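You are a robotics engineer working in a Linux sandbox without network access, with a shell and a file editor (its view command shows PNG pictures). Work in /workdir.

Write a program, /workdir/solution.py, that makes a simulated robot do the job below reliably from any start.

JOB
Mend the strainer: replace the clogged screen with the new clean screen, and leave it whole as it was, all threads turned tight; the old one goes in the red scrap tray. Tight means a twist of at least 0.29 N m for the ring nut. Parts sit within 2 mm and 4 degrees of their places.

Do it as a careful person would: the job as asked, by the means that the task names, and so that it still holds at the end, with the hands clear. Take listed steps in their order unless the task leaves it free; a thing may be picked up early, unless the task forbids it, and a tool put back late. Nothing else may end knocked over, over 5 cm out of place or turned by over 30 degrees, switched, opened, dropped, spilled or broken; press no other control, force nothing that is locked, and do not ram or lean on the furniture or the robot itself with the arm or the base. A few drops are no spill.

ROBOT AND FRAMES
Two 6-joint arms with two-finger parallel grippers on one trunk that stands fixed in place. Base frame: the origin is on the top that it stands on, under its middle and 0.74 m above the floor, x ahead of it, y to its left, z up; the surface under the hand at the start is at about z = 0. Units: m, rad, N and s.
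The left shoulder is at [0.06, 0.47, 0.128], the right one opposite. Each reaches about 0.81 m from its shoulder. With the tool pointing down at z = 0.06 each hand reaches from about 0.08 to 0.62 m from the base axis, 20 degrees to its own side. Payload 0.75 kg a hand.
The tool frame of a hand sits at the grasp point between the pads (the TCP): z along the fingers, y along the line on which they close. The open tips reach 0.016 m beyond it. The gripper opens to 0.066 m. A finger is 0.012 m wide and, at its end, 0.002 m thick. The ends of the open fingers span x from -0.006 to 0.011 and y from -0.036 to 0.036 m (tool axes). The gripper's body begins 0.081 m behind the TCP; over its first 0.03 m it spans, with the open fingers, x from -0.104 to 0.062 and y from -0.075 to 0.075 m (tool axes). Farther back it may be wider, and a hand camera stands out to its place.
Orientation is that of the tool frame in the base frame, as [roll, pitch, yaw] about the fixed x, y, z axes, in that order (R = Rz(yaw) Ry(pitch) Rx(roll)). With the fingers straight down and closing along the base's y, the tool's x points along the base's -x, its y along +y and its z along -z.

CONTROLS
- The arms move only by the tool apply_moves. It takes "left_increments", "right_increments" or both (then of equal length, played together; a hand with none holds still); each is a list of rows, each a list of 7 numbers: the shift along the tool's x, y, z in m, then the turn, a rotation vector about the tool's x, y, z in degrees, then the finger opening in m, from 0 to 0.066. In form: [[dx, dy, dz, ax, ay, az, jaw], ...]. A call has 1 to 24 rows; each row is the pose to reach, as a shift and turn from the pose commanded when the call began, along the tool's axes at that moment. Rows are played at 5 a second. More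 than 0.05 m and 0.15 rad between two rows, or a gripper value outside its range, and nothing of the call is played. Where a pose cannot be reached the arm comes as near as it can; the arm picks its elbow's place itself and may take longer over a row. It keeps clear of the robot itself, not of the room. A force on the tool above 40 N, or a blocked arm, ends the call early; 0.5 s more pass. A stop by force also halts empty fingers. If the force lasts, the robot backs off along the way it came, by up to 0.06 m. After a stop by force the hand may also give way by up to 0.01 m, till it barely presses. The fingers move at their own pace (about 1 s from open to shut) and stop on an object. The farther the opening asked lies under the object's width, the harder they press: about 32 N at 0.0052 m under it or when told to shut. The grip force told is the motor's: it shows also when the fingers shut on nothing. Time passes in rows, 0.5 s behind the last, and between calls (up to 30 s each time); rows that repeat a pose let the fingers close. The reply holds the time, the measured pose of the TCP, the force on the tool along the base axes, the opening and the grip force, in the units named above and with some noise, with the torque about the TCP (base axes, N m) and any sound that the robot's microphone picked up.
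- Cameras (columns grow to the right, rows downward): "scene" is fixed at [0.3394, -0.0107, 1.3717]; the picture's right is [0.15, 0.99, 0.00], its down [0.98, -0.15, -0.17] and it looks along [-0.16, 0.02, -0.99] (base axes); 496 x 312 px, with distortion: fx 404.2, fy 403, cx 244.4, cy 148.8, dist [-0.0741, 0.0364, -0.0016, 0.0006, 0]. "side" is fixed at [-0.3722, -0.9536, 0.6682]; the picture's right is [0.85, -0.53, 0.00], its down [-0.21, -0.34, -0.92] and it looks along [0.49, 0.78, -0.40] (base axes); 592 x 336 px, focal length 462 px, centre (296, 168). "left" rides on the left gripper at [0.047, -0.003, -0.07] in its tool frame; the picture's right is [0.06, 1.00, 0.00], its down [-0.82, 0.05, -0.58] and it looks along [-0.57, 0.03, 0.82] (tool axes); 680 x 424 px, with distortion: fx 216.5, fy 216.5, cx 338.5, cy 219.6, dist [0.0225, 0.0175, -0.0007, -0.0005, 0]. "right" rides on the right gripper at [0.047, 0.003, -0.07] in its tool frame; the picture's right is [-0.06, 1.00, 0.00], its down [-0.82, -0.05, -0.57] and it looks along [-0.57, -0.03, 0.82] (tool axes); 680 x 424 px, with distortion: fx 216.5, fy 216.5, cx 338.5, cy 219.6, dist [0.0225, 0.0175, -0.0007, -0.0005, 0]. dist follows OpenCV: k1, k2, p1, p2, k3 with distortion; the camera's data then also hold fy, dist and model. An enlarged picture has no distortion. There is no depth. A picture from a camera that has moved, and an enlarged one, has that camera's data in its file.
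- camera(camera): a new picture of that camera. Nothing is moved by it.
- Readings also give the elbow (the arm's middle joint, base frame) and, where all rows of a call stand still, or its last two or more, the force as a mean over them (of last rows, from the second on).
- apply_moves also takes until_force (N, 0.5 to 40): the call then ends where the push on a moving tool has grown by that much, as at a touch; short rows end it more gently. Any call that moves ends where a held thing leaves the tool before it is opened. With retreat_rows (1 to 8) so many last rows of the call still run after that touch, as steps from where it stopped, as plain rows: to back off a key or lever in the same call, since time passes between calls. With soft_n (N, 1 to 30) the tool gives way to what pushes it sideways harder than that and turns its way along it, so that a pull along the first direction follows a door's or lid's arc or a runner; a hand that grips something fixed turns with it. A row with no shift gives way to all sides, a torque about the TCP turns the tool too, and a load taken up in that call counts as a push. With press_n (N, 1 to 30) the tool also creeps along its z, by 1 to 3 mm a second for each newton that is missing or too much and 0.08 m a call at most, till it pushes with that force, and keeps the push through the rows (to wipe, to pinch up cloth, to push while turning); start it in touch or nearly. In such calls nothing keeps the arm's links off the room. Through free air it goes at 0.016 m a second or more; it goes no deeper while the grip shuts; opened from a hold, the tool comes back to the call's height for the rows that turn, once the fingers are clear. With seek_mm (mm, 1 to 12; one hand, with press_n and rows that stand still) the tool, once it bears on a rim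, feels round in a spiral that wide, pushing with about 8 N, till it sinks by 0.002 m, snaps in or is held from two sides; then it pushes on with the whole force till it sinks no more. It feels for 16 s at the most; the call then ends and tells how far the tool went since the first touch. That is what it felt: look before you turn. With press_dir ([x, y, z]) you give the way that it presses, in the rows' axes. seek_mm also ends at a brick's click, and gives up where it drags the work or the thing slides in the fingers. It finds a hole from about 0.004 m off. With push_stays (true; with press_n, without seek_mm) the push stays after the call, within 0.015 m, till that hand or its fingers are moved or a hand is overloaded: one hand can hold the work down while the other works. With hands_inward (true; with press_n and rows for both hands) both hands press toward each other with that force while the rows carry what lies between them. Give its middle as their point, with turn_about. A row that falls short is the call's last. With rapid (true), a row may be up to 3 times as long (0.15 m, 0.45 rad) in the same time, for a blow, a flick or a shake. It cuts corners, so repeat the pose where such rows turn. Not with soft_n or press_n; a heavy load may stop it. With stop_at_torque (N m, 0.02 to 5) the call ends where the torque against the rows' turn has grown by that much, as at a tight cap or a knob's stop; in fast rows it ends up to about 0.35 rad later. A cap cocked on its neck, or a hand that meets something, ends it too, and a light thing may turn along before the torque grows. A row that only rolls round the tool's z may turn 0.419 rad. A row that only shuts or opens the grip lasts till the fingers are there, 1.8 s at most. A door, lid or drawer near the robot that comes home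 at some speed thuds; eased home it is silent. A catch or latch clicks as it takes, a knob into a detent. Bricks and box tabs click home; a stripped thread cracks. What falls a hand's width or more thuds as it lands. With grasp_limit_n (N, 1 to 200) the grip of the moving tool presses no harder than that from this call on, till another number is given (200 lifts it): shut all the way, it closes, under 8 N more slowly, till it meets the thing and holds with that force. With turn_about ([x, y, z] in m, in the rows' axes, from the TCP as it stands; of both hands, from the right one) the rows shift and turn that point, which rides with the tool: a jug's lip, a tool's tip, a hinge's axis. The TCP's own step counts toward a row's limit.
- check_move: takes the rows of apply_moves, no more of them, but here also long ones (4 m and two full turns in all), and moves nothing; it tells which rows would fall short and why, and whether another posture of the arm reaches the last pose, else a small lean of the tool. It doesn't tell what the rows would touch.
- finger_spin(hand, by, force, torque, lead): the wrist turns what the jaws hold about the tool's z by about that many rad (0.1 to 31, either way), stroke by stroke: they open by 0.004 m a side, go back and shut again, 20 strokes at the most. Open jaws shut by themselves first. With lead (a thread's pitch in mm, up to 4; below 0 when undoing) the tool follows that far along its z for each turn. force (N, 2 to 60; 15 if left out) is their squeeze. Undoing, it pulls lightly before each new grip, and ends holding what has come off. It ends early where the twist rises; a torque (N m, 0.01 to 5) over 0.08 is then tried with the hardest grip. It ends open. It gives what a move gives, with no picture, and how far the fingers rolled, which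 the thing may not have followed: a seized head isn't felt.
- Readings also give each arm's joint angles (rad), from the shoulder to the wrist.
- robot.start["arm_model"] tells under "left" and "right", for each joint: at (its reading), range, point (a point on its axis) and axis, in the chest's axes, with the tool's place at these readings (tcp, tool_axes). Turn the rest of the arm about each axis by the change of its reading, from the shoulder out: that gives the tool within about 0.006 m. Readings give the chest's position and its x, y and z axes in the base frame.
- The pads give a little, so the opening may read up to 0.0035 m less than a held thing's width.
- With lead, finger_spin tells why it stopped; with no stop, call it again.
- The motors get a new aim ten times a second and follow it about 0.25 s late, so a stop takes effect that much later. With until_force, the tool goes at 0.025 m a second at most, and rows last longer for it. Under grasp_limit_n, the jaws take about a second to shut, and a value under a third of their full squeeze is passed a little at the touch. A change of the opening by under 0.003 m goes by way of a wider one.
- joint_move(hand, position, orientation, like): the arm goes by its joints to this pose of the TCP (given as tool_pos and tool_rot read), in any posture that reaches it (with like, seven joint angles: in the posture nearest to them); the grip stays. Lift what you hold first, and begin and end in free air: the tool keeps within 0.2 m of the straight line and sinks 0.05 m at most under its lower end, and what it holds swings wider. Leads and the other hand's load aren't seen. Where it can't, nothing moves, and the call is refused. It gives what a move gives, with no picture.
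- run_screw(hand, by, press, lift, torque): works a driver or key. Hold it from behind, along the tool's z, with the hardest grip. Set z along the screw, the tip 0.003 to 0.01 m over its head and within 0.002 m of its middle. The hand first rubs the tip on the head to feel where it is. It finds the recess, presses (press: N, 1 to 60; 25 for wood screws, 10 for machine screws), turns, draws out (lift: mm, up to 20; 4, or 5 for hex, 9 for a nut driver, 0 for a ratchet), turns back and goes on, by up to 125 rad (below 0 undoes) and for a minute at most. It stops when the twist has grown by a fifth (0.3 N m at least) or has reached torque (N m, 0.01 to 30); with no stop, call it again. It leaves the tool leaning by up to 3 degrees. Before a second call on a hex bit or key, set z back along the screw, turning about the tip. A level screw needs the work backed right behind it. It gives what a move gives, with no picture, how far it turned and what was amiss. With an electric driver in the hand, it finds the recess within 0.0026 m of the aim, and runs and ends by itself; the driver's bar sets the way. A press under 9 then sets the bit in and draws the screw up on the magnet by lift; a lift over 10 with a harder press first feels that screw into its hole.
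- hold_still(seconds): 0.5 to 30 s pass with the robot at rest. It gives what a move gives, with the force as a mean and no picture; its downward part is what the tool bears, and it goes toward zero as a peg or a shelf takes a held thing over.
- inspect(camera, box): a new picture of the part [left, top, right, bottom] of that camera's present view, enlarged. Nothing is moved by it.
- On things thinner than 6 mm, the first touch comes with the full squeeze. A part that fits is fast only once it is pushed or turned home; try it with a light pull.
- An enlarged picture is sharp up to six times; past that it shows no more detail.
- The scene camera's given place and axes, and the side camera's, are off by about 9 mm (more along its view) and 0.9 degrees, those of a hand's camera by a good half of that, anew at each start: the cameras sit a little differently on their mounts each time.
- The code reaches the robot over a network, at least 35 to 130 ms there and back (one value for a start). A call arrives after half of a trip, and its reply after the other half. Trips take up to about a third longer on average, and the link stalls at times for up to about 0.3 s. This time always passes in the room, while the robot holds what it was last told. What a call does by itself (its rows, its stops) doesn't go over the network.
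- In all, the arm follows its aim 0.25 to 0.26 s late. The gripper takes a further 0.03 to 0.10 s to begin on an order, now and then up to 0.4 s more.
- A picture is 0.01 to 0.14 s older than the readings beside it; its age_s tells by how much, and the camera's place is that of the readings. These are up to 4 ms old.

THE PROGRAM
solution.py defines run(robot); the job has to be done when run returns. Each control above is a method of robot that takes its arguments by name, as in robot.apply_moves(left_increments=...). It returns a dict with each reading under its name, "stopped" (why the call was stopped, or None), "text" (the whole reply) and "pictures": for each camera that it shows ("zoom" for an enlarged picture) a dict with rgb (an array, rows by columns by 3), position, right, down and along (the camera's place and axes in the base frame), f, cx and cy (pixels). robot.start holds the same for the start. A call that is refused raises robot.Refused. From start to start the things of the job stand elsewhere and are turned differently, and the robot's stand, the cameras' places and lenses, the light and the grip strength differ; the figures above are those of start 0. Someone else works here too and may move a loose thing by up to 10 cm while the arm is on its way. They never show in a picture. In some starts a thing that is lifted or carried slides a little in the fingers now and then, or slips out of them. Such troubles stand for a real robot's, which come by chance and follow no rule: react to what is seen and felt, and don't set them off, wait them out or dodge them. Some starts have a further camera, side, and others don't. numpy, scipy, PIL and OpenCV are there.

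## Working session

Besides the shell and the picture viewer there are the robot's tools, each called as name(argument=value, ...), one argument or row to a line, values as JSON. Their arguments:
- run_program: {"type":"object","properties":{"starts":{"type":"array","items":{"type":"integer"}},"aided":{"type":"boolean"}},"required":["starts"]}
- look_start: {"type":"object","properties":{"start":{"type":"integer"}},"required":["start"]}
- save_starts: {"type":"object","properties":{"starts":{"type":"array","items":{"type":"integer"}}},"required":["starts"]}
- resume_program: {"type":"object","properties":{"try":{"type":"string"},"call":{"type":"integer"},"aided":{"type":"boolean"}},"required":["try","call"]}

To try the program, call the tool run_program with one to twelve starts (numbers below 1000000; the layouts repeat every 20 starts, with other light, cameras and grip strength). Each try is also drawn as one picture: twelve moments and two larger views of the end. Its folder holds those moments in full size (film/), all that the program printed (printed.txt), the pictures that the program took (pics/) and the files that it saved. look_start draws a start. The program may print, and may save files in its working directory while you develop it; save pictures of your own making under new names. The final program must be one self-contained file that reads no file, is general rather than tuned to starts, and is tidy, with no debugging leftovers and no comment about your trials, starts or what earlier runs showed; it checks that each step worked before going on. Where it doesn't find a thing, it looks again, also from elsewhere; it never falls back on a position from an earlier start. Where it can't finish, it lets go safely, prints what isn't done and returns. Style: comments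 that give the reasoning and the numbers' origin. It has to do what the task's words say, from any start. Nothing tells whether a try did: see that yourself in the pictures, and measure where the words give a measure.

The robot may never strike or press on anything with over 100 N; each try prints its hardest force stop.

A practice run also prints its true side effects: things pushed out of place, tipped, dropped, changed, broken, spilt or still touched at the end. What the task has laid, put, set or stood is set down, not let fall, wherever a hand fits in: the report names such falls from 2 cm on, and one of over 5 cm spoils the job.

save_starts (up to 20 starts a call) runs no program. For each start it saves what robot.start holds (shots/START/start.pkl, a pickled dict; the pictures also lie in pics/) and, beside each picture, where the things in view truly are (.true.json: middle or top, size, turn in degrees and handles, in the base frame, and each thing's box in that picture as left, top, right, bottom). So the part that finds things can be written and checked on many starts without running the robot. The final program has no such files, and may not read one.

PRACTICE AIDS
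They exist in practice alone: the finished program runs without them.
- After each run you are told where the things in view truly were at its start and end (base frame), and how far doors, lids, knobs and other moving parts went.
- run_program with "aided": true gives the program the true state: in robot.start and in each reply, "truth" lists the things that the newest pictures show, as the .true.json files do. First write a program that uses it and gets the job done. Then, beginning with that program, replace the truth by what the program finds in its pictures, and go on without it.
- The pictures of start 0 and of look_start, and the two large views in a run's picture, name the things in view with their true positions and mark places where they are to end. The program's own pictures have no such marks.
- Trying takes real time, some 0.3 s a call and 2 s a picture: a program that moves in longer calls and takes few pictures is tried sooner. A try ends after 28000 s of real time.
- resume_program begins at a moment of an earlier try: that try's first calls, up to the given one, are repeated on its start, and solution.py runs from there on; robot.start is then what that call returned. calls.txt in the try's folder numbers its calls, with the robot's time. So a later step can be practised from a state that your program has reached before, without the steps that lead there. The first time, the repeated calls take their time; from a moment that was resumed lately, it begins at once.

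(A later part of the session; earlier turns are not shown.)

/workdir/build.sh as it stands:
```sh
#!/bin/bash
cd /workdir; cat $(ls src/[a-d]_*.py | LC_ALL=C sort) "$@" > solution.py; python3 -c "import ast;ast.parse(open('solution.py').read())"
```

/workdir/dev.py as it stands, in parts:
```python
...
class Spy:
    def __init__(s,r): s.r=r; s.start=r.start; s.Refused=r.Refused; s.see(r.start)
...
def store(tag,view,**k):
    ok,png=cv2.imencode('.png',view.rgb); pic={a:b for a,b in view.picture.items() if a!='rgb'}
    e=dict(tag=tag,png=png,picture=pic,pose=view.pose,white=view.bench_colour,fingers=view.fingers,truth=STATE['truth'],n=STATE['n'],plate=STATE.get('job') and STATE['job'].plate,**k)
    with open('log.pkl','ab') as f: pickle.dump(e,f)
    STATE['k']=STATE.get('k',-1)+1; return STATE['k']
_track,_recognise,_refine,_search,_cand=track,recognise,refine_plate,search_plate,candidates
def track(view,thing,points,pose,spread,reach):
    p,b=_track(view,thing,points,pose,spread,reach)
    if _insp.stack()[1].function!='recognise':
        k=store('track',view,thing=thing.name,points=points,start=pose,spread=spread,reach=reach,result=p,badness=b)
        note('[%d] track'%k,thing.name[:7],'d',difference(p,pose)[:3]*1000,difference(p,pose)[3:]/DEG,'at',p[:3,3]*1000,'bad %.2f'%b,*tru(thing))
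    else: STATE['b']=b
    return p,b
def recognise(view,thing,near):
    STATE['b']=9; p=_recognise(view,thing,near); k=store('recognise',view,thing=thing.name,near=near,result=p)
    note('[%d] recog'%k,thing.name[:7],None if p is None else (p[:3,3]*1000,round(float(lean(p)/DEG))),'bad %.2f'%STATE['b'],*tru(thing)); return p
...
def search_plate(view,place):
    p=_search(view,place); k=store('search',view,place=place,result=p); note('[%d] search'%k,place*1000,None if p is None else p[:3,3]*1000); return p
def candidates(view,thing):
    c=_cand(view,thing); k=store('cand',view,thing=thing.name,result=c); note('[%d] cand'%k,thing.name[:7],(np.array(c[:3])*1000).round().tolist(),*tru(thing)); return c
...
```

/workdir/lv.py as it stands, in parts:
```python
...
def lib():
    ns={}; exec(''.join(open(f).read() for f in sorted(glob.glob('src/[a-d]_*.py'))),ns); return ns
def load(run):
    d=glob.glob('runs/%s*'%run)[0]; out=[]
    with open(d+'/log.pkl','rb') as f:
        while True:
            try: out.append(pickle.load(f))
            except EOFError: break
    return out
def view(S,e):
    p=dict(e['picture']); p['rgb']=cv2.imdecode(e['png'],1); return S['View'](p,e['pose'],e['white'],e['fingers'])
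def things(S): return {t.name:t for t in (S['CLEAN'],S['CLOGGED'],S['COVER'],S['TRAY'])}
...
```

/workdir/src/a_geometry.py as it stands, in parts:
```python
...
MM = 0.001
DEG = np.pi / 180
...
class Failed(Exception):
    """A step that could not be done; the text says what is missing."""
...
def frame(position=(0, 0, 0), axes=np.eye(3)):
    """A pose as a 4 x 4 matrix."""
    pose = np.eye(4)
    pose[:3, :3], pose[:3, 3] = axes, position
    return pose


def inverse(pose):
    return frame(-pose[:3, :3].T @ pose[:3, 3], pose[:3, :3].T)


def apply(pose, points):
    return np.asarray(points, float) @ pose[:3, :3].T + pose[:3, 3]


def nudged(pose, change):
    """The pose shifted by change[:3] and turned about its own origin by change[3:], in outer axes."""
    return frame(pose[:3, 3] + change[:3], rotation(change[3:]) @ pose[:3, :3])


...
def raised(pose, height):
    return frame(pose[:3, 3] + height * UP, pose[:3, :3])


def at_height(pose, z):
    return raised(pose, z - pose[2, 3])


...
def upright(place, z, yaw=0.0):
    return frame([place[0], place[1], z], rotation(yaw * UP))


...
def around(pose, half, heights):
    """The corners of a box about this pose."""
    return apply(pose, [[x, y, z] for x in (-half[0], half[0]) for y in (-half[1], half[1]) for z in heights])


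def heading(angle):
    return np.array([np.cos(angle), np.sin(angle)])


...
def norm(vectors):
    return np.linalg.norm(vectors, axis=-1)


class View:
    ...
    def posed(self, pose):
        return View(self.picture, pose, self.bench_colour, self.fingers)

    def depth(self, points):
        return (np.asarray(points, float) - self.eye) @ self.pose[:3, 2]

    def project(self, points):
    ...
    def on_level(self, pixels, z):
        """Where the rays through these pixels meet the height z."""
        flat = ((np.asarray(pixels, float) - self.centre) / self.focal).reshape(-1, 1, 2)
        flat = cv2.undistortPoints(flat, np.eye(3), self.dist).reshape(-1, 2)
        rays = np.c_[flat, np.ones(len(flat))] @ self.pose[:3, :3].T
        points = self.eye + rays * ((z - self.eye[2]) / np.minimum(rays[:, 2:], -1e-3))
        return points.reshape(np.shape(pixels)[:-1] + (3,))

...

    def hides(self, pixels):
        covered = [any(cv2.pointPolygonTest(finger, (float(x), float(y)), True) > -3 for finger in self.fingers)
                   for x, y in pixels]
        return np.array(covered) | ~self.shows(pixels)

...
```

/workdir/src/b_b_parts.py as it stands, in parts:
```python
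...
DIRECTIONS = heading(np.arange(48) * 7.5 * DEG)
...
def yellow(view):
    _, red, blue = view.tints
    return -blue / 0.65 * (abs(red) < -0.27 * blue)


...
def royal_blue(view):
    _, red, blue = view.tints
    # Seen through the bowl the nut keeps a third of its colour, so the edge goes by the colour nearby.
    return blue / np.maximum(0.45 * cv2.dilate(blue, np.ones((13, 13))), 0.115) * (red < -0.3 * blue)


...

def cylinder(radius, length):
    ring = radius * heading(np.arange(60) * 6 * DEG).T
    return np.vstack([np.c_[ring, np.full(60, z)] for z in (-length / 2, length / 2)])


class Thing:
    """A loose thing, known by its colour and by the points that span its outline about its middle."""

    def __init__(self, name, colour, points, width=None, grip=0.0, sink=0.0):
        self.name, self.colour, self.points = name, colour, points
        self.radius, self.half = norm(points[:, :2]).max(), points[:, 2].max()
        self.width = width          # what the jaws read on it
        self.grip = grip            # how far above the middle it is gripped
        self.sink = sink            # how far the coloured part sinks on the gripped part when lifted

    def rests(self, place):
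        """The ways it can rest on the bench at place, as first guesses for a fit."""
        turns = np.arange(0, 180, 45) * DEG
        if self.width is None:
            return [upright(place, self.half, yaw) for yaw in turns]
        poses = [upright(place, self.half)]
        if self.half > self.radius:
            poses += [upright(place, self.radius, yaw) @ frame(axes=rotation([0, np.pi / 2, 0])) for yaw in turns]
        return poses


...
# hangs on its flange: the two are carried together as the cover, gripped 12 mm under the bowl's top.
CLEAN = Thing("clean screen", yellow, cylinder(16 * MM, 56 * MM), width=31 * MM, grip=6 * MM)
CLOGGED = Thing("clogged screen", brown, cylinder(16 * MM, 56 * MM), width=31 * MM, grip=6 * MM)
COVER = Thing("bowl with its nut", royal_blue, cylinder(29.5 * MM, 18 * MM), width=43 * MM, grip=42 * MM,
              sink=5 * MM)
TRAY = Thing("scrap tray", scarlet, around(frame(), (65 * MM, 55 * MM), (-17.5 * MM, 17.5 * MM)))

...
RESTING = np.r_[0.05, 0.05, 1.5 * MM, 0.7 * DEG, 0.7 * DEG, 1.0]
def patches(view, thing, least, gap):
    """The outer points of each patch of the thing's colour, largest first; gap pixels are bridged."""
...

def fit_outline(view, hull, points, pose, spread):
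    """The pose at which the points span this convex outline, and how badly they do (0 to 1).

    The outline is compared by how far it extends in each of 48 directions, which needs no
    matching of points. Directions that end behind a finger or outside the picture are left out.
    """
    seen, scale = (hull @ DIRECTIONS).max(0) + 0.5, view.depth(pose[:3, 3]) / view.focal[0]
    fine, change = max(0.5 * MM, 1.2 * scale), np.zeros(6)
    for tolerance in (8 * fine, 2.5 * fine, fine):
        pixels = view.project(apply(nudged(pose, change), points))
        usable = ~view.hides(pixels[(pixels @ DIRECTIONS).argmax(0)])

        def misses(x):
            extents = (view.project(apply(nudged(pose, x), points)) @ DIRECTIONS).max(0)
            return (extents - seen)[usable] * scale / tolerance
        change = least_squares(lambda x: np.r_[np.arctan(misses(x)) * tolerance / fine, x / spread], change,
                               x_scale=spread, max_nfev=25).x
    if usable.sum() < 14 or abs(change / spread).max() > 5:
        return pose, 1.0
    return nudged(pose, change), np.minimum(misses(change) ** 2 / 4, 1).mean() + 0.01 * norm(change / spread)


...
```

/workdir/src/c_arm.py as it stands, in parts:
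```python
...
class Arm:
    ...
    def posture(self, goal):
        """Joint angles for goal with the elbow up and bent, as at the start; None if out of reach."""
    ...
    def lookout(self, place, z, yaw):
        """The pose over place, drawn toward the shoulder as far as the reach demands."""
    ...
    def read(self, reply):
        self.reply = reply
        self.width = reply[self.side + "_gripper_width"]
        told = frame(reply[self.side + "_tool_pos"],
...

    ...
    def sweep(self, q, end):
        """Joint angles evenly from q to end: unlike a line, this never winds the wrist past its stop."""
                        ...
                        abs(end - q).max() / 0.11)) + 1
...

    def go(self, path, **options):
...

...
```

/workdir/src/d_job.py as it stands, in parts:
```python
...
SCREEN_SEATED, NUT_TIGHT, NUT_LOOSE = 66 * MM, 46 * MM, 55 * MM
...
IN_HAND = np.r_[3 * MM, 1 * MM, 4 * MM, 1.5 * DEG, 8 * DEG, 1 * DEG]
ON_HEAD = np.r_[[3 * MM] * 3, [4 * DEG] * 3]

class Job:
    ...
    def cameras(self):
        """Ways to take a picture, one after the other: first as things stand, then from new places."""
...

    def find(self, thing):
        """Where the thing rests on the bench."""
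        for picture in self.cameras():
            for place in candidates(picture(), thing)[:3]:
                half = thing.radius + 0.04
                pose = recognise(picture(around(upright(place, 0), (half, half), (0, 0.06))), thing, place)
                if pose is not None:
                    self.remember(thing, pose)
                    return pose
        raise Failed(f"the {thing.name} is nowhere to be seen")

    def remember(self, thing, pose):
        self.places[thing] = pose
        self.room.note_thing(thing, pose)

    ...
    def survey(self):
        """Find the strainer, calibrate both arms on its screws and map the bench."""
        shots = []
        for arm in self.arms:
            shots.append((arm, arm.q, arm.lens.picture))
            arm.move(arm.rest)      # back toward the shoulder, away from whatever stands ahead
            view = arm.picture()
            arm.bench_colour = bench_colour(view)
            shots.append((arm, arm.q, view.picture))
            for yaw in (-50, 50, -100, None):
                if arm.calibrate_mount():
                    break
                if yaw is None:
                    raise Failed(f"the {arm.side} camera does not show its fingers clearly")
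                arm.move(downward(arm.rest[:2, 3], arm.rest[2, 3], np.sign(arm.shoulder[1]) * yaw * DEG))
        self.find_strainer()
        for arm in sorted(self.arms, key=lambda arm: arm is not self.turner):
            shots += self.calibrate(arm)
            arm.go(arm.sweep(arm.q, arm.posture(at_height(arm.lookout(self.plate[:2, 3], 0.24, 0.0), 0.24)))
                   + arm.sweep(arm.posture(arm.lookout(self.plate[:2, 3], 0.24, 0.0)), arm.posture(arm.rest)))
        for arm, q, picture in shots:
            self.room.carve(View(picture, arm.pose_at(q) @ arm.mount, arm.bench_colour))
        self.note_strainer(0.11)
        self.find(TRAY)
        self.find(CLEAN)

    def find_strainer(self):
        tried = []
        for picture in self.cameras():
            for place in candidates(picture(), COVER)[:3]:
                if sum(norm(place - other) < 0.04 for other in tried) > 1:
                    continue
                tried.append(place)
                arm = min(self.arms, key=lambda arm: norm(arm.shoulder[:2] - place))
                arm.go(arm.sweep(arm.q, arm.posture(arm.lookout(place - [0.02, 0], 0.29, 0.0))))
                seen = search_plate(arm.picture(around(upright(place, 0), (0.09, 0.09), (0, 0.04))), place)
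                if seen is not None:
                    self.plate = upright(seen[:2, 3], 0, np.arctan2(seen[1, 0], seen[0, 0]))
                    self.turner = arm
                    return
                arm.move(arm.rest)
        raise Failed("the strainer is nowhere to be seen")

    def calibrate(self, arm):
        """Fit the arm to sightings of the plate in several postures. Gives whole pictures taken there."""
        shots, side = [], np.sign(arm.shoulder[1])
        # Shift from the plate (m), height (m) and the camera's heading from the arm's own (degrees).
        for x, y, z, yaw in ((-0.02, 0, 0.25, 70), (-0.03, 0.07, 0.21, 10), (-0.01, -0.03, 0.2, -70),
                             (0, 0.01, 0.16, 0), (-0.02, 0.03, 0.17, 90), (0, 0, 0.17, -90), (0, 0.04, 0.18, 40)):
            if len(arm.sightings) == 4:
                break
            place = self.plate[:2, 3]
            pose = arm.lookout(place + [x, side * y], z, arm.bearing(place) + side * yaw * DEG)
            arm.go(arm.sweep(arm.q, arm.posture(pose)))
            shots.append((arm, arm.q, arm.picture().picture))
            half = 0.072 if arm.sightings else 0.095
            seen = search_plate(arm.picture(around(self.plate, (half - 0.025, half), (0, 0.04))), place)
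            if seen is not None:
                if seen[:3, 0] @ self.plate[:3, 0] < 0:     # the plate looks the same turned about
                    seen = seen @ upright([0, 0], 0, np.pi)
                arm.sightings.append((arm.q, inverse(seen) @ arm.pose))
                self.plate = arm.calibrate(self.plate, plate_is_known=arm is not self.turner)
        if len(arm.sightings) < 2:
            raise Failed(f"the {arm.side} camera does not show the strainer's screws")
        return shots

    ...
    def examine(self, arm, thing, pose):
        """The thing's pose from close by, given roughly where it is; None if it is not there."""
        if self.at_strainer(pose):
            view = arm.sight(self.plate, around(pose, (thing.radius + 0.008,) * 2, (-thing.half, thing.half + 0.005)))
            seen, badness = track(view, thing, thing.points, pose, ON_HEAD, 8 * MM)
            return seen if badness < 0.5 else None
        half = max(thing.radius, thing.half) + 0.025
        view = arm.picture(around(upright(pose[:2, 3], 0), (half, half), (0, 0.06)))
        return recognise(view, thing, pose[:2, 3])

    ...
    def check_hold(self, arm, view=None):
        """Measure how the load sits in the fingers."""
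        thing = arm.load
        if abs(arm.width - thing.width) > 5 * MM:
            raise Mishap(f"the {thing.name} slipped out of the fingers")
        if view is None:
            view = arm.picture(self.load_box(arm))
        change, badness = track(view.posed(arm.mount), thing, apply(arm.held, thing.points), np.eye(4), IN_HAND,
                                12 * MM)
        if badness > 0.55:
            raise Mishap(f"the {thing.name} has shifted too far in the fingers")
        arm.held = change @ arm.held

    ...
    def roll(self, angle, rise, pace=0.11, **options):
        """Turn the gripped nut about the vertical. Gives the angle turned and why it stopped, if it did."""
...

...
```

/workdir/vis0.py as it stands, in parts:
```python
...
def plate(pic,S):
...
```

View /workdir/v/m.png

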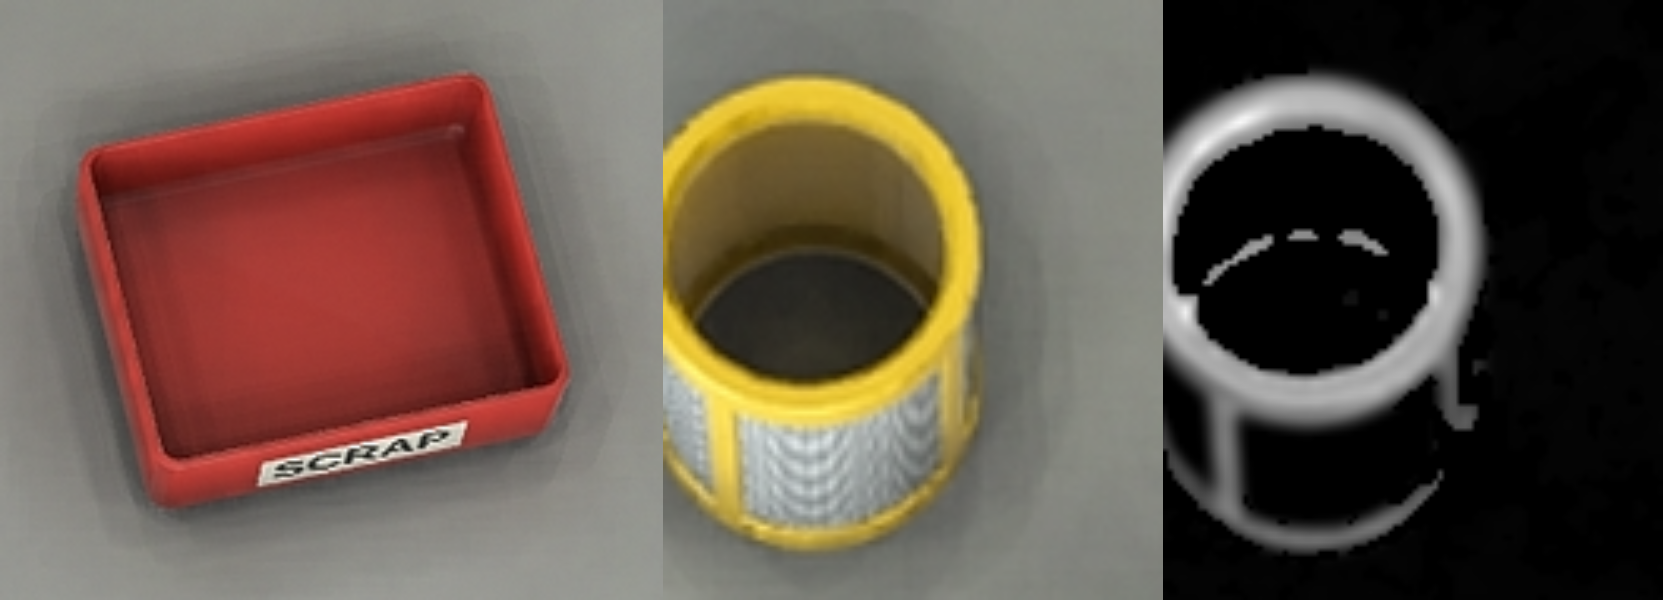

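```bash
cd /workdir; python3 - <<'EOF'
import re
p='src/b_b_parts.py'; s=open(p).read()
s=s.replace('''    return -blue / 0.65 * (abs(red) < -0.27 * blue)''','''    return -blue / 0.55 * (abs(red) < -0.27 * blue)''')
s=s.replace('''    # Seen through the bowl the nut keeps a third of its colour, so the edge goes by the colour nearby.
    return blue / np.maximum(0.45 * cv2.dilate(blue, np.ones((13, 13))), 0.115) * (red < -0.3 * blue)''','''    return blue / 0.26 * (red < -0.3 * blue)''')
s=s.replace('''def cylinder(radius, length):
    ring = radius * heading(np.arange(60) * 6 * DEG).T
    return np.vstack([np.c_[ring, np.full(60, z)] for z in (-length / 2, length / 2)])
''','''def prism(radius, low, high, stretch=(0, 0)):
    """Points on the two rims of a cylinder; stretched, of a box with rounded corners."""
    ring = heading((np.arange(60) + 0.5) * 6 * DEG).T
    return np.vstack([np.c_[radius * ring + np.sign(ring) * stretch, np.full(60, z)] for z in (low, high)]) * MM
''')
s=s.replace('''    def __init__(self, name, colour, points, width=None, grip=0.0, sink=0.0):
        self.name, self.colour, self.points = name, colour, points''','''    def __init__(self, name, colour, points, width=None, grip=0.0, sink=0.0, core=None):
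        self.name, self.colour, self.points = name, colour, points
        self.core = core            # points that span a part of it which hides some of the outline''')
s=s.replace('''cylinder(16 * MM, 56 * MM)''','''prism(16, -28, 28)''')
s=s.replace('''COVER = Thing("bowl with its nut", royal_blue, cylinder(29.5 * MM, 18 * MM), width=43 * MM, grip=42 * MM,
              sink=5 * MM)
TRAY = Thing("scrap tray", scarlet, around(frame(), (65 * MM, 55 * MM), (-17.5 * MM, 17.5 * MM)))''','''COVER = Thing("bowl with its nut", royal_blue, prism(29.5, -9, 9), width=43 * MM, grip=42 * MM, sink=5 * MM,
              core=prism(23, 9, 54))
TRAY = Thing("scrap tray", scarlet, prism(7, -17.5, 17.5, stretch=(58, 48)))''')
a=s.index('def fit_outline'); 
s=s[:a]+'''def silhouette(view, points):
    return cv2.convexHull(np.clip(view.project(points), -5000, 5000).astype(np.float32))


def fit_outline(view, hull, thing, pose, spread, pivot=None):
    """The pose at which the thing spans this convex outline, and how badly it does (0 to 1).

    The outline is compared by how far it extends in each of 48 directions, which needs no
    matching of points. Directions that end at a hidden point are left out. spread tells how far
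    the pose may be off in the axes of pivot (m and rad), by default about the thing's own middle.
    """
    pivot = frame(pose[:3, 3]) if pivot is None else pivot

    def placed(x):
        return pivot @ nudged(np.eye(4), x) @ inverse(pivot) @ pose

    def misses(x):
        return ((view.project(apply(placed(x), thing.points)) @ DIRECTIONS).max(0) - seen)[usable] * scale / tolerance
    seen, scale = (hull @ DIRECTIONS).max(0) + 0.5, view.depth(pose[:3, 3]) / view.focal[0]
    fine, change = max(0.5 * MM, 1.2 * scale), np.zeros(6)
    for tolerance in (8 * fine, 2.5 * fine, fine):
        pixels = view.project(apply(placed(change), thing.points))
        cores = [] if thing.core is None else [silhouette(view, apply(placed(change), thing.core))]
        usable = ~view.hides(pixels[(pixels @ DIRECTIONS).argmax(0)], cores)
        change = least_squares(lambda x: np.r_[np.arctan(misses(x)) * tolerance / fine, x / spread], change,
                               x_scale=spread, max_nfev=25).x
    if usable.sum() < 14 or abs(change / spread).max() > 5:
        return pose, 1.0
    return placed(change), np.minimum(misses(change) ** 2 / 4, 1).mean() + 0.01 * norm(change / spread)


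def track(view, thing, pose, spread, reach, pivot=None):
    """Refit a thing that is known to within reach (m). Gives its pose and the badness of the fit."""
    scale = view.depth(pose[:3, 3]) / view.focal[0]
    coloured = (thing.colour(view) > 1).astype(np.uint8)
    for finger in view.fingers:         # they mirror the colours of what they hold
        cv2.fillConvexPoly(coloured, finger.astype(np.int32), 0)
    seen = pose
    for margin in (reach, 2.5 * MM):
        outline = silhouette(view, apply(seen, thing.points)).astype(np.int32)
        near = cv2.fillConvexPoly(np.zeros_like(coloured), outline, 1)
        cv2.polylines(near, [outline], True, 1, max(1, int(2 * margin / scale)))
        _, labels, stats, _ = cv2.connectedComponentsWithStats(coloured * near)
        areas = np.r_[0, stats[1:, cv2.CC_STAT_AREA]]
        if areas.max() * scale ** 2 < (8 * MM) ** 2:
            return pose, 1.0
        hull = cv2.convexHull(np.argwhere((areas > 0.04 * areas.max())[labels])[:, ::-1].astype(np.float32))[:, 0]
        seen, badness = fit_outline(view, hull, thing, seen, spread, pivot)
    return seen, badness


def recognise(view, thing, near):
    """The pose of the thing if this picture shows it resting on the bench near that place, else None."""
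    fits = []
    for hull in patches(view, thing, 1.0, 7)[:5]:
        middle, reach = cv2.minEnclosingCircle(hull)
        place = view.on_level(middle, thing.half)
        if 0.6 < reach * view.depth(place) / view.focal[0] / thing.radius < 3.2 and norm(place[:2] - near) < 0.06:
            fits += [fit_outline(view, hull, thing, pose, RESTING) for pose in thing.rests(place)]
    if not fits:
        return None
    pose, badness = track(view, thing, min(fits, key=lambda fit: fit[1])[0], RESTING, 5 * MM)
    return pose if badness < 0.45 else None
'''
open(p,'w').write(s)
p='src/a_geometry.py'; s=open(p).read()
s=s.replace('''    def hides(self, pixels):
        covered = [any(cv2.pointPolygonTest(finger, (float(x), float(y)), True) > -3 for finger in self.fingers)
                   for x, y in pixels]''','''    def hides(self, pixels, outlines):
        """Which pixels lie outside the picture, behind a finger or within one of these outlines."""
        covered = [any(cv2.pointPolygonTest(outline, (float(x), float(y)), True) > -3
                       for outline in (*self.fingers, *outlines)) for x, y in pixels]''')
open(p,'w').write(s)
p='src/d_job.py'; s=open(p).read()
s=s.replace("track(view, thing, thing.points, pose, ON_HEAD, 8 * MM)","track(view, thing, pose, ON_HEAD, 8 * MM)")
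s=s.replace('''        change, badness = track(view.posed(arm.mount), thing, apply(arm.held, thing.points), np.eye(4), IN_HAND,
                                12 * MM)''','''        held, badness = track(view.posed(arm.mount), thing, arm.held, IN_HAND, 12 * MM, pivot=np.eye(4))''')
s=s.replace("arm.held = change @ arm.held","arm.held = held")
open(p,'w').write(s)
p='dev.py'; s=open(p).read()
s=s.replace('''def track(view,thing,points,pose,spread,reach):
    p,b=_track(view,thing,points,pose,spread,reach)''','''def track(view,thing,pose,spread,reach,pivot=None):
    p,b=_track(view,thing,pose,spread,reach,pivot)''').replace("points=points,","points=thing.points,pivot=pivot,")
open(p,'w').write(s)
EOF
cat > t4.py <<'EOF'
import lv,numpy as np,cv2,pickle,json
S=lv.lib(); L=lv.load('012'); T=lv.things(S); D=S['DIRECTIONS']
np.set_printoptions(precision=1,suppress=True,linewidth=200)
for i in (20,21,22):
    e=L[i]; v=lv.view(S,e); p,b=S['track'](v,T[e['thing']],e['start'],e['spread'],e['reach']); d=S['difference'](p,e['start']); print(i,d[:3]*1000,d[3:]*57.3,b)
for i in (13,15,17,19):
    e=L[i]; v=lv.view(S,e); p=S['recognise'](v,T[e['thing']],e['near']); print(i,None if p is None else (p[:3,3]*1000,S['track'](v,T[e['thing']],p,S['RESTING'],.005)[1]))
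N={'clean screen':'clean screen','bowl with its nut':'ring nut','scrap tray':'scrap tray'}
for n in N:
  out=[]
  for s in range(20):
    st=pickle.load(open('shots/%d/start.pkl'%s,'rb')); v=S['View'](st['pictures']['scene']); v.bench_colour=S['bench_colour'](v)
    tr={t['name']:t for t in json.load(open('shots/%d/pics/000_scene.true.json'%s))['things']}
    c=S['candidates'](v,T[n]); t=tr.get(N[n])
    out.append('-' if t is None else '%s/%d'%(next((k for k,p in enumerate(c) if np.linalg.norm(p-t['centre'][:2])<.05),'X'),len(c)))
  print(n,' '.join(out))
EOF
python3 t4.py
```

```text
20 [-0.5  0.2 -1.6] [1.2 5.3 1.1] 0.07369257326533227
21 [-0.4  0.1 -1.5] [ 0.1  4.5 -1.6] 0.07689709966019555
22 [0.  0.6 0.4] [-3.8 -2.6 -0.7] 0.15424119166510153
13 (array([ 377.8, -222.6,   14.2]), np.float64(0.048288140402182045))
15 (array([ 343.9, -213.4,   14.3]), np.float64(0.21148889353335043))
17 (array([120.7,  32.6,  28.1]), np.float64(0.14700101949290736))
19 (array([101.5,  46.4,  27. ]), np.float64(0.014798259222693535))
clean screen 0/1 0/1 0/1 X/0 0/1 0/1 X/0 0/1 0/1 0/1 0/1 0/1 0/1 X/0 0/1 0/1 0/1 0/1 0/1 0/1
bowl with its nut 0/1 0/4 0/3 0/2 1/5 0/2 0/1 1/8 0/4 0/2 0/2 0/3 0/1 0/2 2/8 0/4 0/2 0/3 0/1 0/2
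scrap tray X/0 0/2 0/1 0/1 0/1 0/1 0/1 0/1 0/1 0/1 X/0 0/1 0/1 0/1 0/1 0/1 0/1 0/1 0/1 0/1
```

```bash
cd /workdir; cat > t4.py <<'EOF'
import lv,numpy as np,cv2,pickle,json
S=lv.lib(); L=lv.load('012'); T=lv.things(S); D=S['DIRECTIONS']
np.set_printoptions(precision=1,suppress=True,linewidth=250)
ims=[]
for i in (20,21,22):
    e=L[i]; v=lv.view(S,e); th=T[e['thing']]; p=e['start']
    keep={}
    f=S['fit_outline']
    def spy(view,hull,*a): keep['h']=hull; return f(view,hull,*a)
    S['fit_outline']=spy; S['track'](v,th,p,e['spread'],e['reach']); S['fit_outline']=f
    px=v.project(S['apply'](p,th.points)); sc=v.depth(p[:3,3])/v.focal[0]
    us=~v.hides(px[(px@D).argmax(0)],[S['silhouette'](v,S['apply'](p,th.core))])
    r=((keep['h']@D).max(0)+.5-(px@D).max(0))*sc*1000
    print(sc*1000,np.roll(np.where(us,r,np.nan),-12)[4:-4])
    im=v.rgb[...,::-1].copy(); c=v.project(p[:3,3]).astype(int); h=int(.04/sc)
    k=500/(2*h); im=cv2.warpAffine(im,np.array([[k,0,250-k*c[0]],[0,k,250-k*c[1]]]),(500,500),flags=cv2.INTER_CUBIC)
    for q in (px-c)*k+250: cv2.circle(im,tuple(q.round().astype(int)),1,(0,255,0),-1)
    ims.append(im)
cv2.imwrite('v/m.png',np.hstack(ims))
EOF
python3 t4.py
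```

```text
0.352643577282897 [ nan  nan  nan  nan  nan  nan -0.3 -0.2 -0.4  0.1  0.   0.3  0.3  0.5  0.4  0.4  0.3 -0.3 -0.7 -1.  -1.2 -0.9 -1.  -0.9 -0.8 -0.7 -0.9 -0.4 -0.2  0.  -0.2 -0.1 -0.6 -0.3  nan  nan  nan  nan  nan  nan]
0.34634106385643304 [ nan  nan  nan  nan  nan  nan -0.5 -0.1 -0.2 -0.  -0.   0.2  0.1  0.4  0.6  0.3  0.3 -0.1 -0.8 -0.8 -0.7 -0.4 -0.5 -0.8 -0.8 -0.8 -0.9 -0.4 -0.1  0.  -0.3 -0.2 -0.6 -0.3 -0.4  nan  nan  nan  nan  nan]
0.2369937726429076 [ nan  nan  nan  nan  nan -0.7 -0.6 -0.5  nan  nan  nan  0.5  0.2 -0.4 -0.5 -0.6 -0.4 -0.5 -0.4 -0.3 -0.6 -0.3 -0.4 -0.3 -0.2 -0.3 -0.2 -0.1  0.7  1.6  1.5  nan  nan -0.3 -0.3 -0.5  nan  nan  nan  nan]
```

View /workdir/v/m.png

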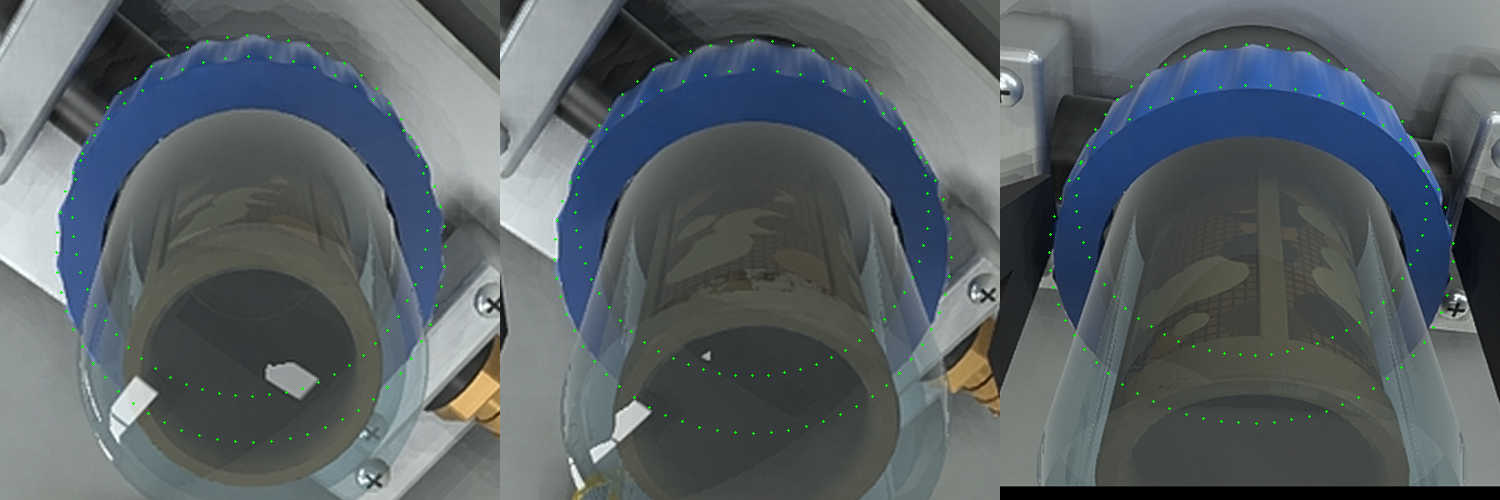

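```bash
cd /workdir; python3 - <<'EOF'
p='src/b_b_parts.py'; s=open(p).read()
s=s.replace("prism(29.5, -9, 9)","prism(29.4, -8, 9)")
s=s.replace('''    def rests(self, place):
        """The ways it can rest on the bench at place, as first guesses for a fit."""''','''    def rests(self, place):
        """The ways it can rest on the bench at place, as first guesses for a fit."""''')
s=s.replace('''def recognise(view, thing, near):
    """The pose of the thing if this picture shows it resting on the bench near that place, else None."""''','''def recognise(view, thing, near, floor=0.0):
    """The pose of the thing if this picture shows it resting at the height floor near that place, else None."""''')
s=s.replace("place = view.on_level(middle, thing.half)","place = view.on_level(middle, floor + thing.half)")
s=s.replace("fits += [fit_outline(view, hull, thing, pose, RESTING) for pose in thing.rests(place)]","fits += [fit_outline(view, hull, thing, raised(pose, floor), RESTING) for pose in thing.rests(place)]")
open(p,'w').write(s)
p='dev.py'; s=open(p).read()
s=s.replace("def recognise(view,thing,near):","def recognise(view,thing,near,floor=0.0):").replace("_recognise(view,thing,near); k=store('recognise',view,","_recognise(view,thing,near,floor); k=store('recognise',view,floor=floor,")
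open(p,'w').write(s)
p='src/d_job.py'; s=open(p).read()
s=s.replace("ON_HEAD = np.r_[[3 * MM] * 3, [4 * DEG] * 3]","ON_HEAD = np.r_[[3 * MM] * 3, [0.7 * DEG] * 3]")
a=s.index("    def find(self, thing):"); b=s.index("    def remember(")
s=s[:a]+'''    def search(self, thing, floor=0.0):
        """The poses at which the cameras, one after the other, recognise the thing."""
        for picture in self.cameras():
            for place in candidates(picture(), thing)[:4]:
                half = thing.radius + 0.04
                pose = recognise(picture(around(upright(place, 0), (half, half), (0, 0.06))), thing, place, floor)
                if pose is not None:
                    yield pose

    def find(self, thing):
        """Where the thing rests on the bench."""
        for pose in self.search(thing):
            self.remember(thing, pose)
            return pose
        raise Failed(f"the {thing.name} is nowhere to be seen")

'''+s[b:]
a=s.index("    def find_strainer(self):"); b=s.index("    def calibrate(self, arm):")
s=s[:a]+'''    def find_strainer(self):
        for nut in self.search(COVER, floor=NUT_TIGHT - COVER.half):
            place = nut[:2, 3]
            arm = min(self.arms, key=lambda arm: norm(arm.shoulder[:2] - place))
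            for back, yaw in ((0.02, 0), (0.05, 40), (0.0, -40)):
                arm.go(arm.sweep(arm.q, arm.posture(arm.lookout(place - [back, 0], 0.29, yaw * DEG))))
                seen = search_plate(arm.picture(around(upright(place, 0), (0.09, 0.09), (0, 0.04))), place)
                if seen is not None:
                    self.plate = upright(seen[:2, 3], 0, np.arctan2(seen[1, 0], seen[0, 0]))
                    self.turner = arm
                    return
            arm.go(arm.sweep(arm.q, arm.posture(arm.rest)))
        raise Failed("the strainer is nowhere to be seen")

'''+s[b:]
s=s.replace('''            arm.go(arm.sweep(arm.q, arm.posture(at_height(arm.lookout(self.plate[:2, 3], 0.24, 0.0), 0.24)))
                   + arm.sweep(arm.posture(arm.lookout(self.plate[:2, 3], 0.24, 0.0)), arm.posture(arm.rest)))
''','''            high = arm.posture(arm.lookout(self.plate[:2, 3], 0.25, 0.0))
            arm.go(arm.sweep(arm.q, high) + arm.sweep(high, arm.posture(arm.rest)))
''')
open(p,'w').write(s)
EOF
./build.sh dev.py
```

```text
(no output)
```

run_program(
  starts=[2],
  aided=true,
)

```text
start 2: the program ran to its end; ended at 712 s after 353 calls; force stops 0; side effects: none; picture: runs/013_start2/film.png
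truly, at the start (base frame, m): clean screen middle [0.103, 0.044, 0.028], turned -46.0 degrees; strainer bowl middle [0.2, 0.08, 0.071], turned -90.0 degrees; ring nut middle [0.2, 0.08, 0.046], turned -90.0 degrees; clogged screen middle [0.2, 0.08, 0.066], turned -90.0 degrees; red scrap tray top [0.35, -0.21, 0.004], turned -93.0 degrees; leaflet middle [0.476, 0.137, 0.133], turned -86.0 degrees; scrap tray middle [0.35, -0.21, 0.018], turned -93.0 degrees; descaler tub middle [0.585, -0.165, 0.048], turned -99.0 degrees; spring tub middle [0.51, -0.37, 0.03], turned -106.0 degrees; sealant bottle middle [0.445, 0.44, 0.051], turned -77.0 degrees; gaskets carton middle [0.605, -0.29, 0.025], turned -93.0 degrees; oil bottle middle [0.57, 0.395, 0.061], turned -79.0 degrees; washer tub middle [0.495, -0.46, 0.022], turned -109.0 degrees
truly, at the end (base frame, m): clean screen middle [0.2, 0.08, 0.066], turned -45.0 degrees; strainer bowl middle [0.2, 0.08, 0.071], turned 91.0 degrees; ring nut middle [0.2, 0.08, 0.046], turned -40.0 degrees; clogged screen middle [0.394, -0.221, 0.032], turned -10.0 degrees; red scrap tray top [0.366, -0.212, 0.004], turned -90.0 degrees; scrap tray middle [0.366, -0.212, 0.018], turned -90.0 degrees; sealant bottle middle [0.445, 0.44, 0.051], turned -77.0 degrees; leaflet middle [0.476, 0.137, 0.133], turned -86.0 degrees; spring tub middle [0.51, -0.37, 0.03], turned -106.0 degrees; o-ring tub middle [0.44, 0.525, 0.028], turned -74.0 degrees; washer tub middle [0.495, -0.46, 0.022], turned -109.0 degrees
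stroke 55.0 -150 None -0.02
stroke 53.1 -149 None 0.06
stroke 51.5 -150 None -0.01
stroke 50.2 -149 None 0.03
stroke 48.9 -150 None -0.06
stroke 47.6 -149 None -0.04
stroke 46.3 -150 None 0.04
stroke 45.0 -76 stopped in row 8 (left hand): the torque grew by the amount asked; the commanded pose is now the measured one -0.03
   0.0 0.11   -0.1 0.37   -0.1 0.43   -0.1 0.55   -0.2 0.53   -0.2 0.75
nut 0.04510239003685219
```

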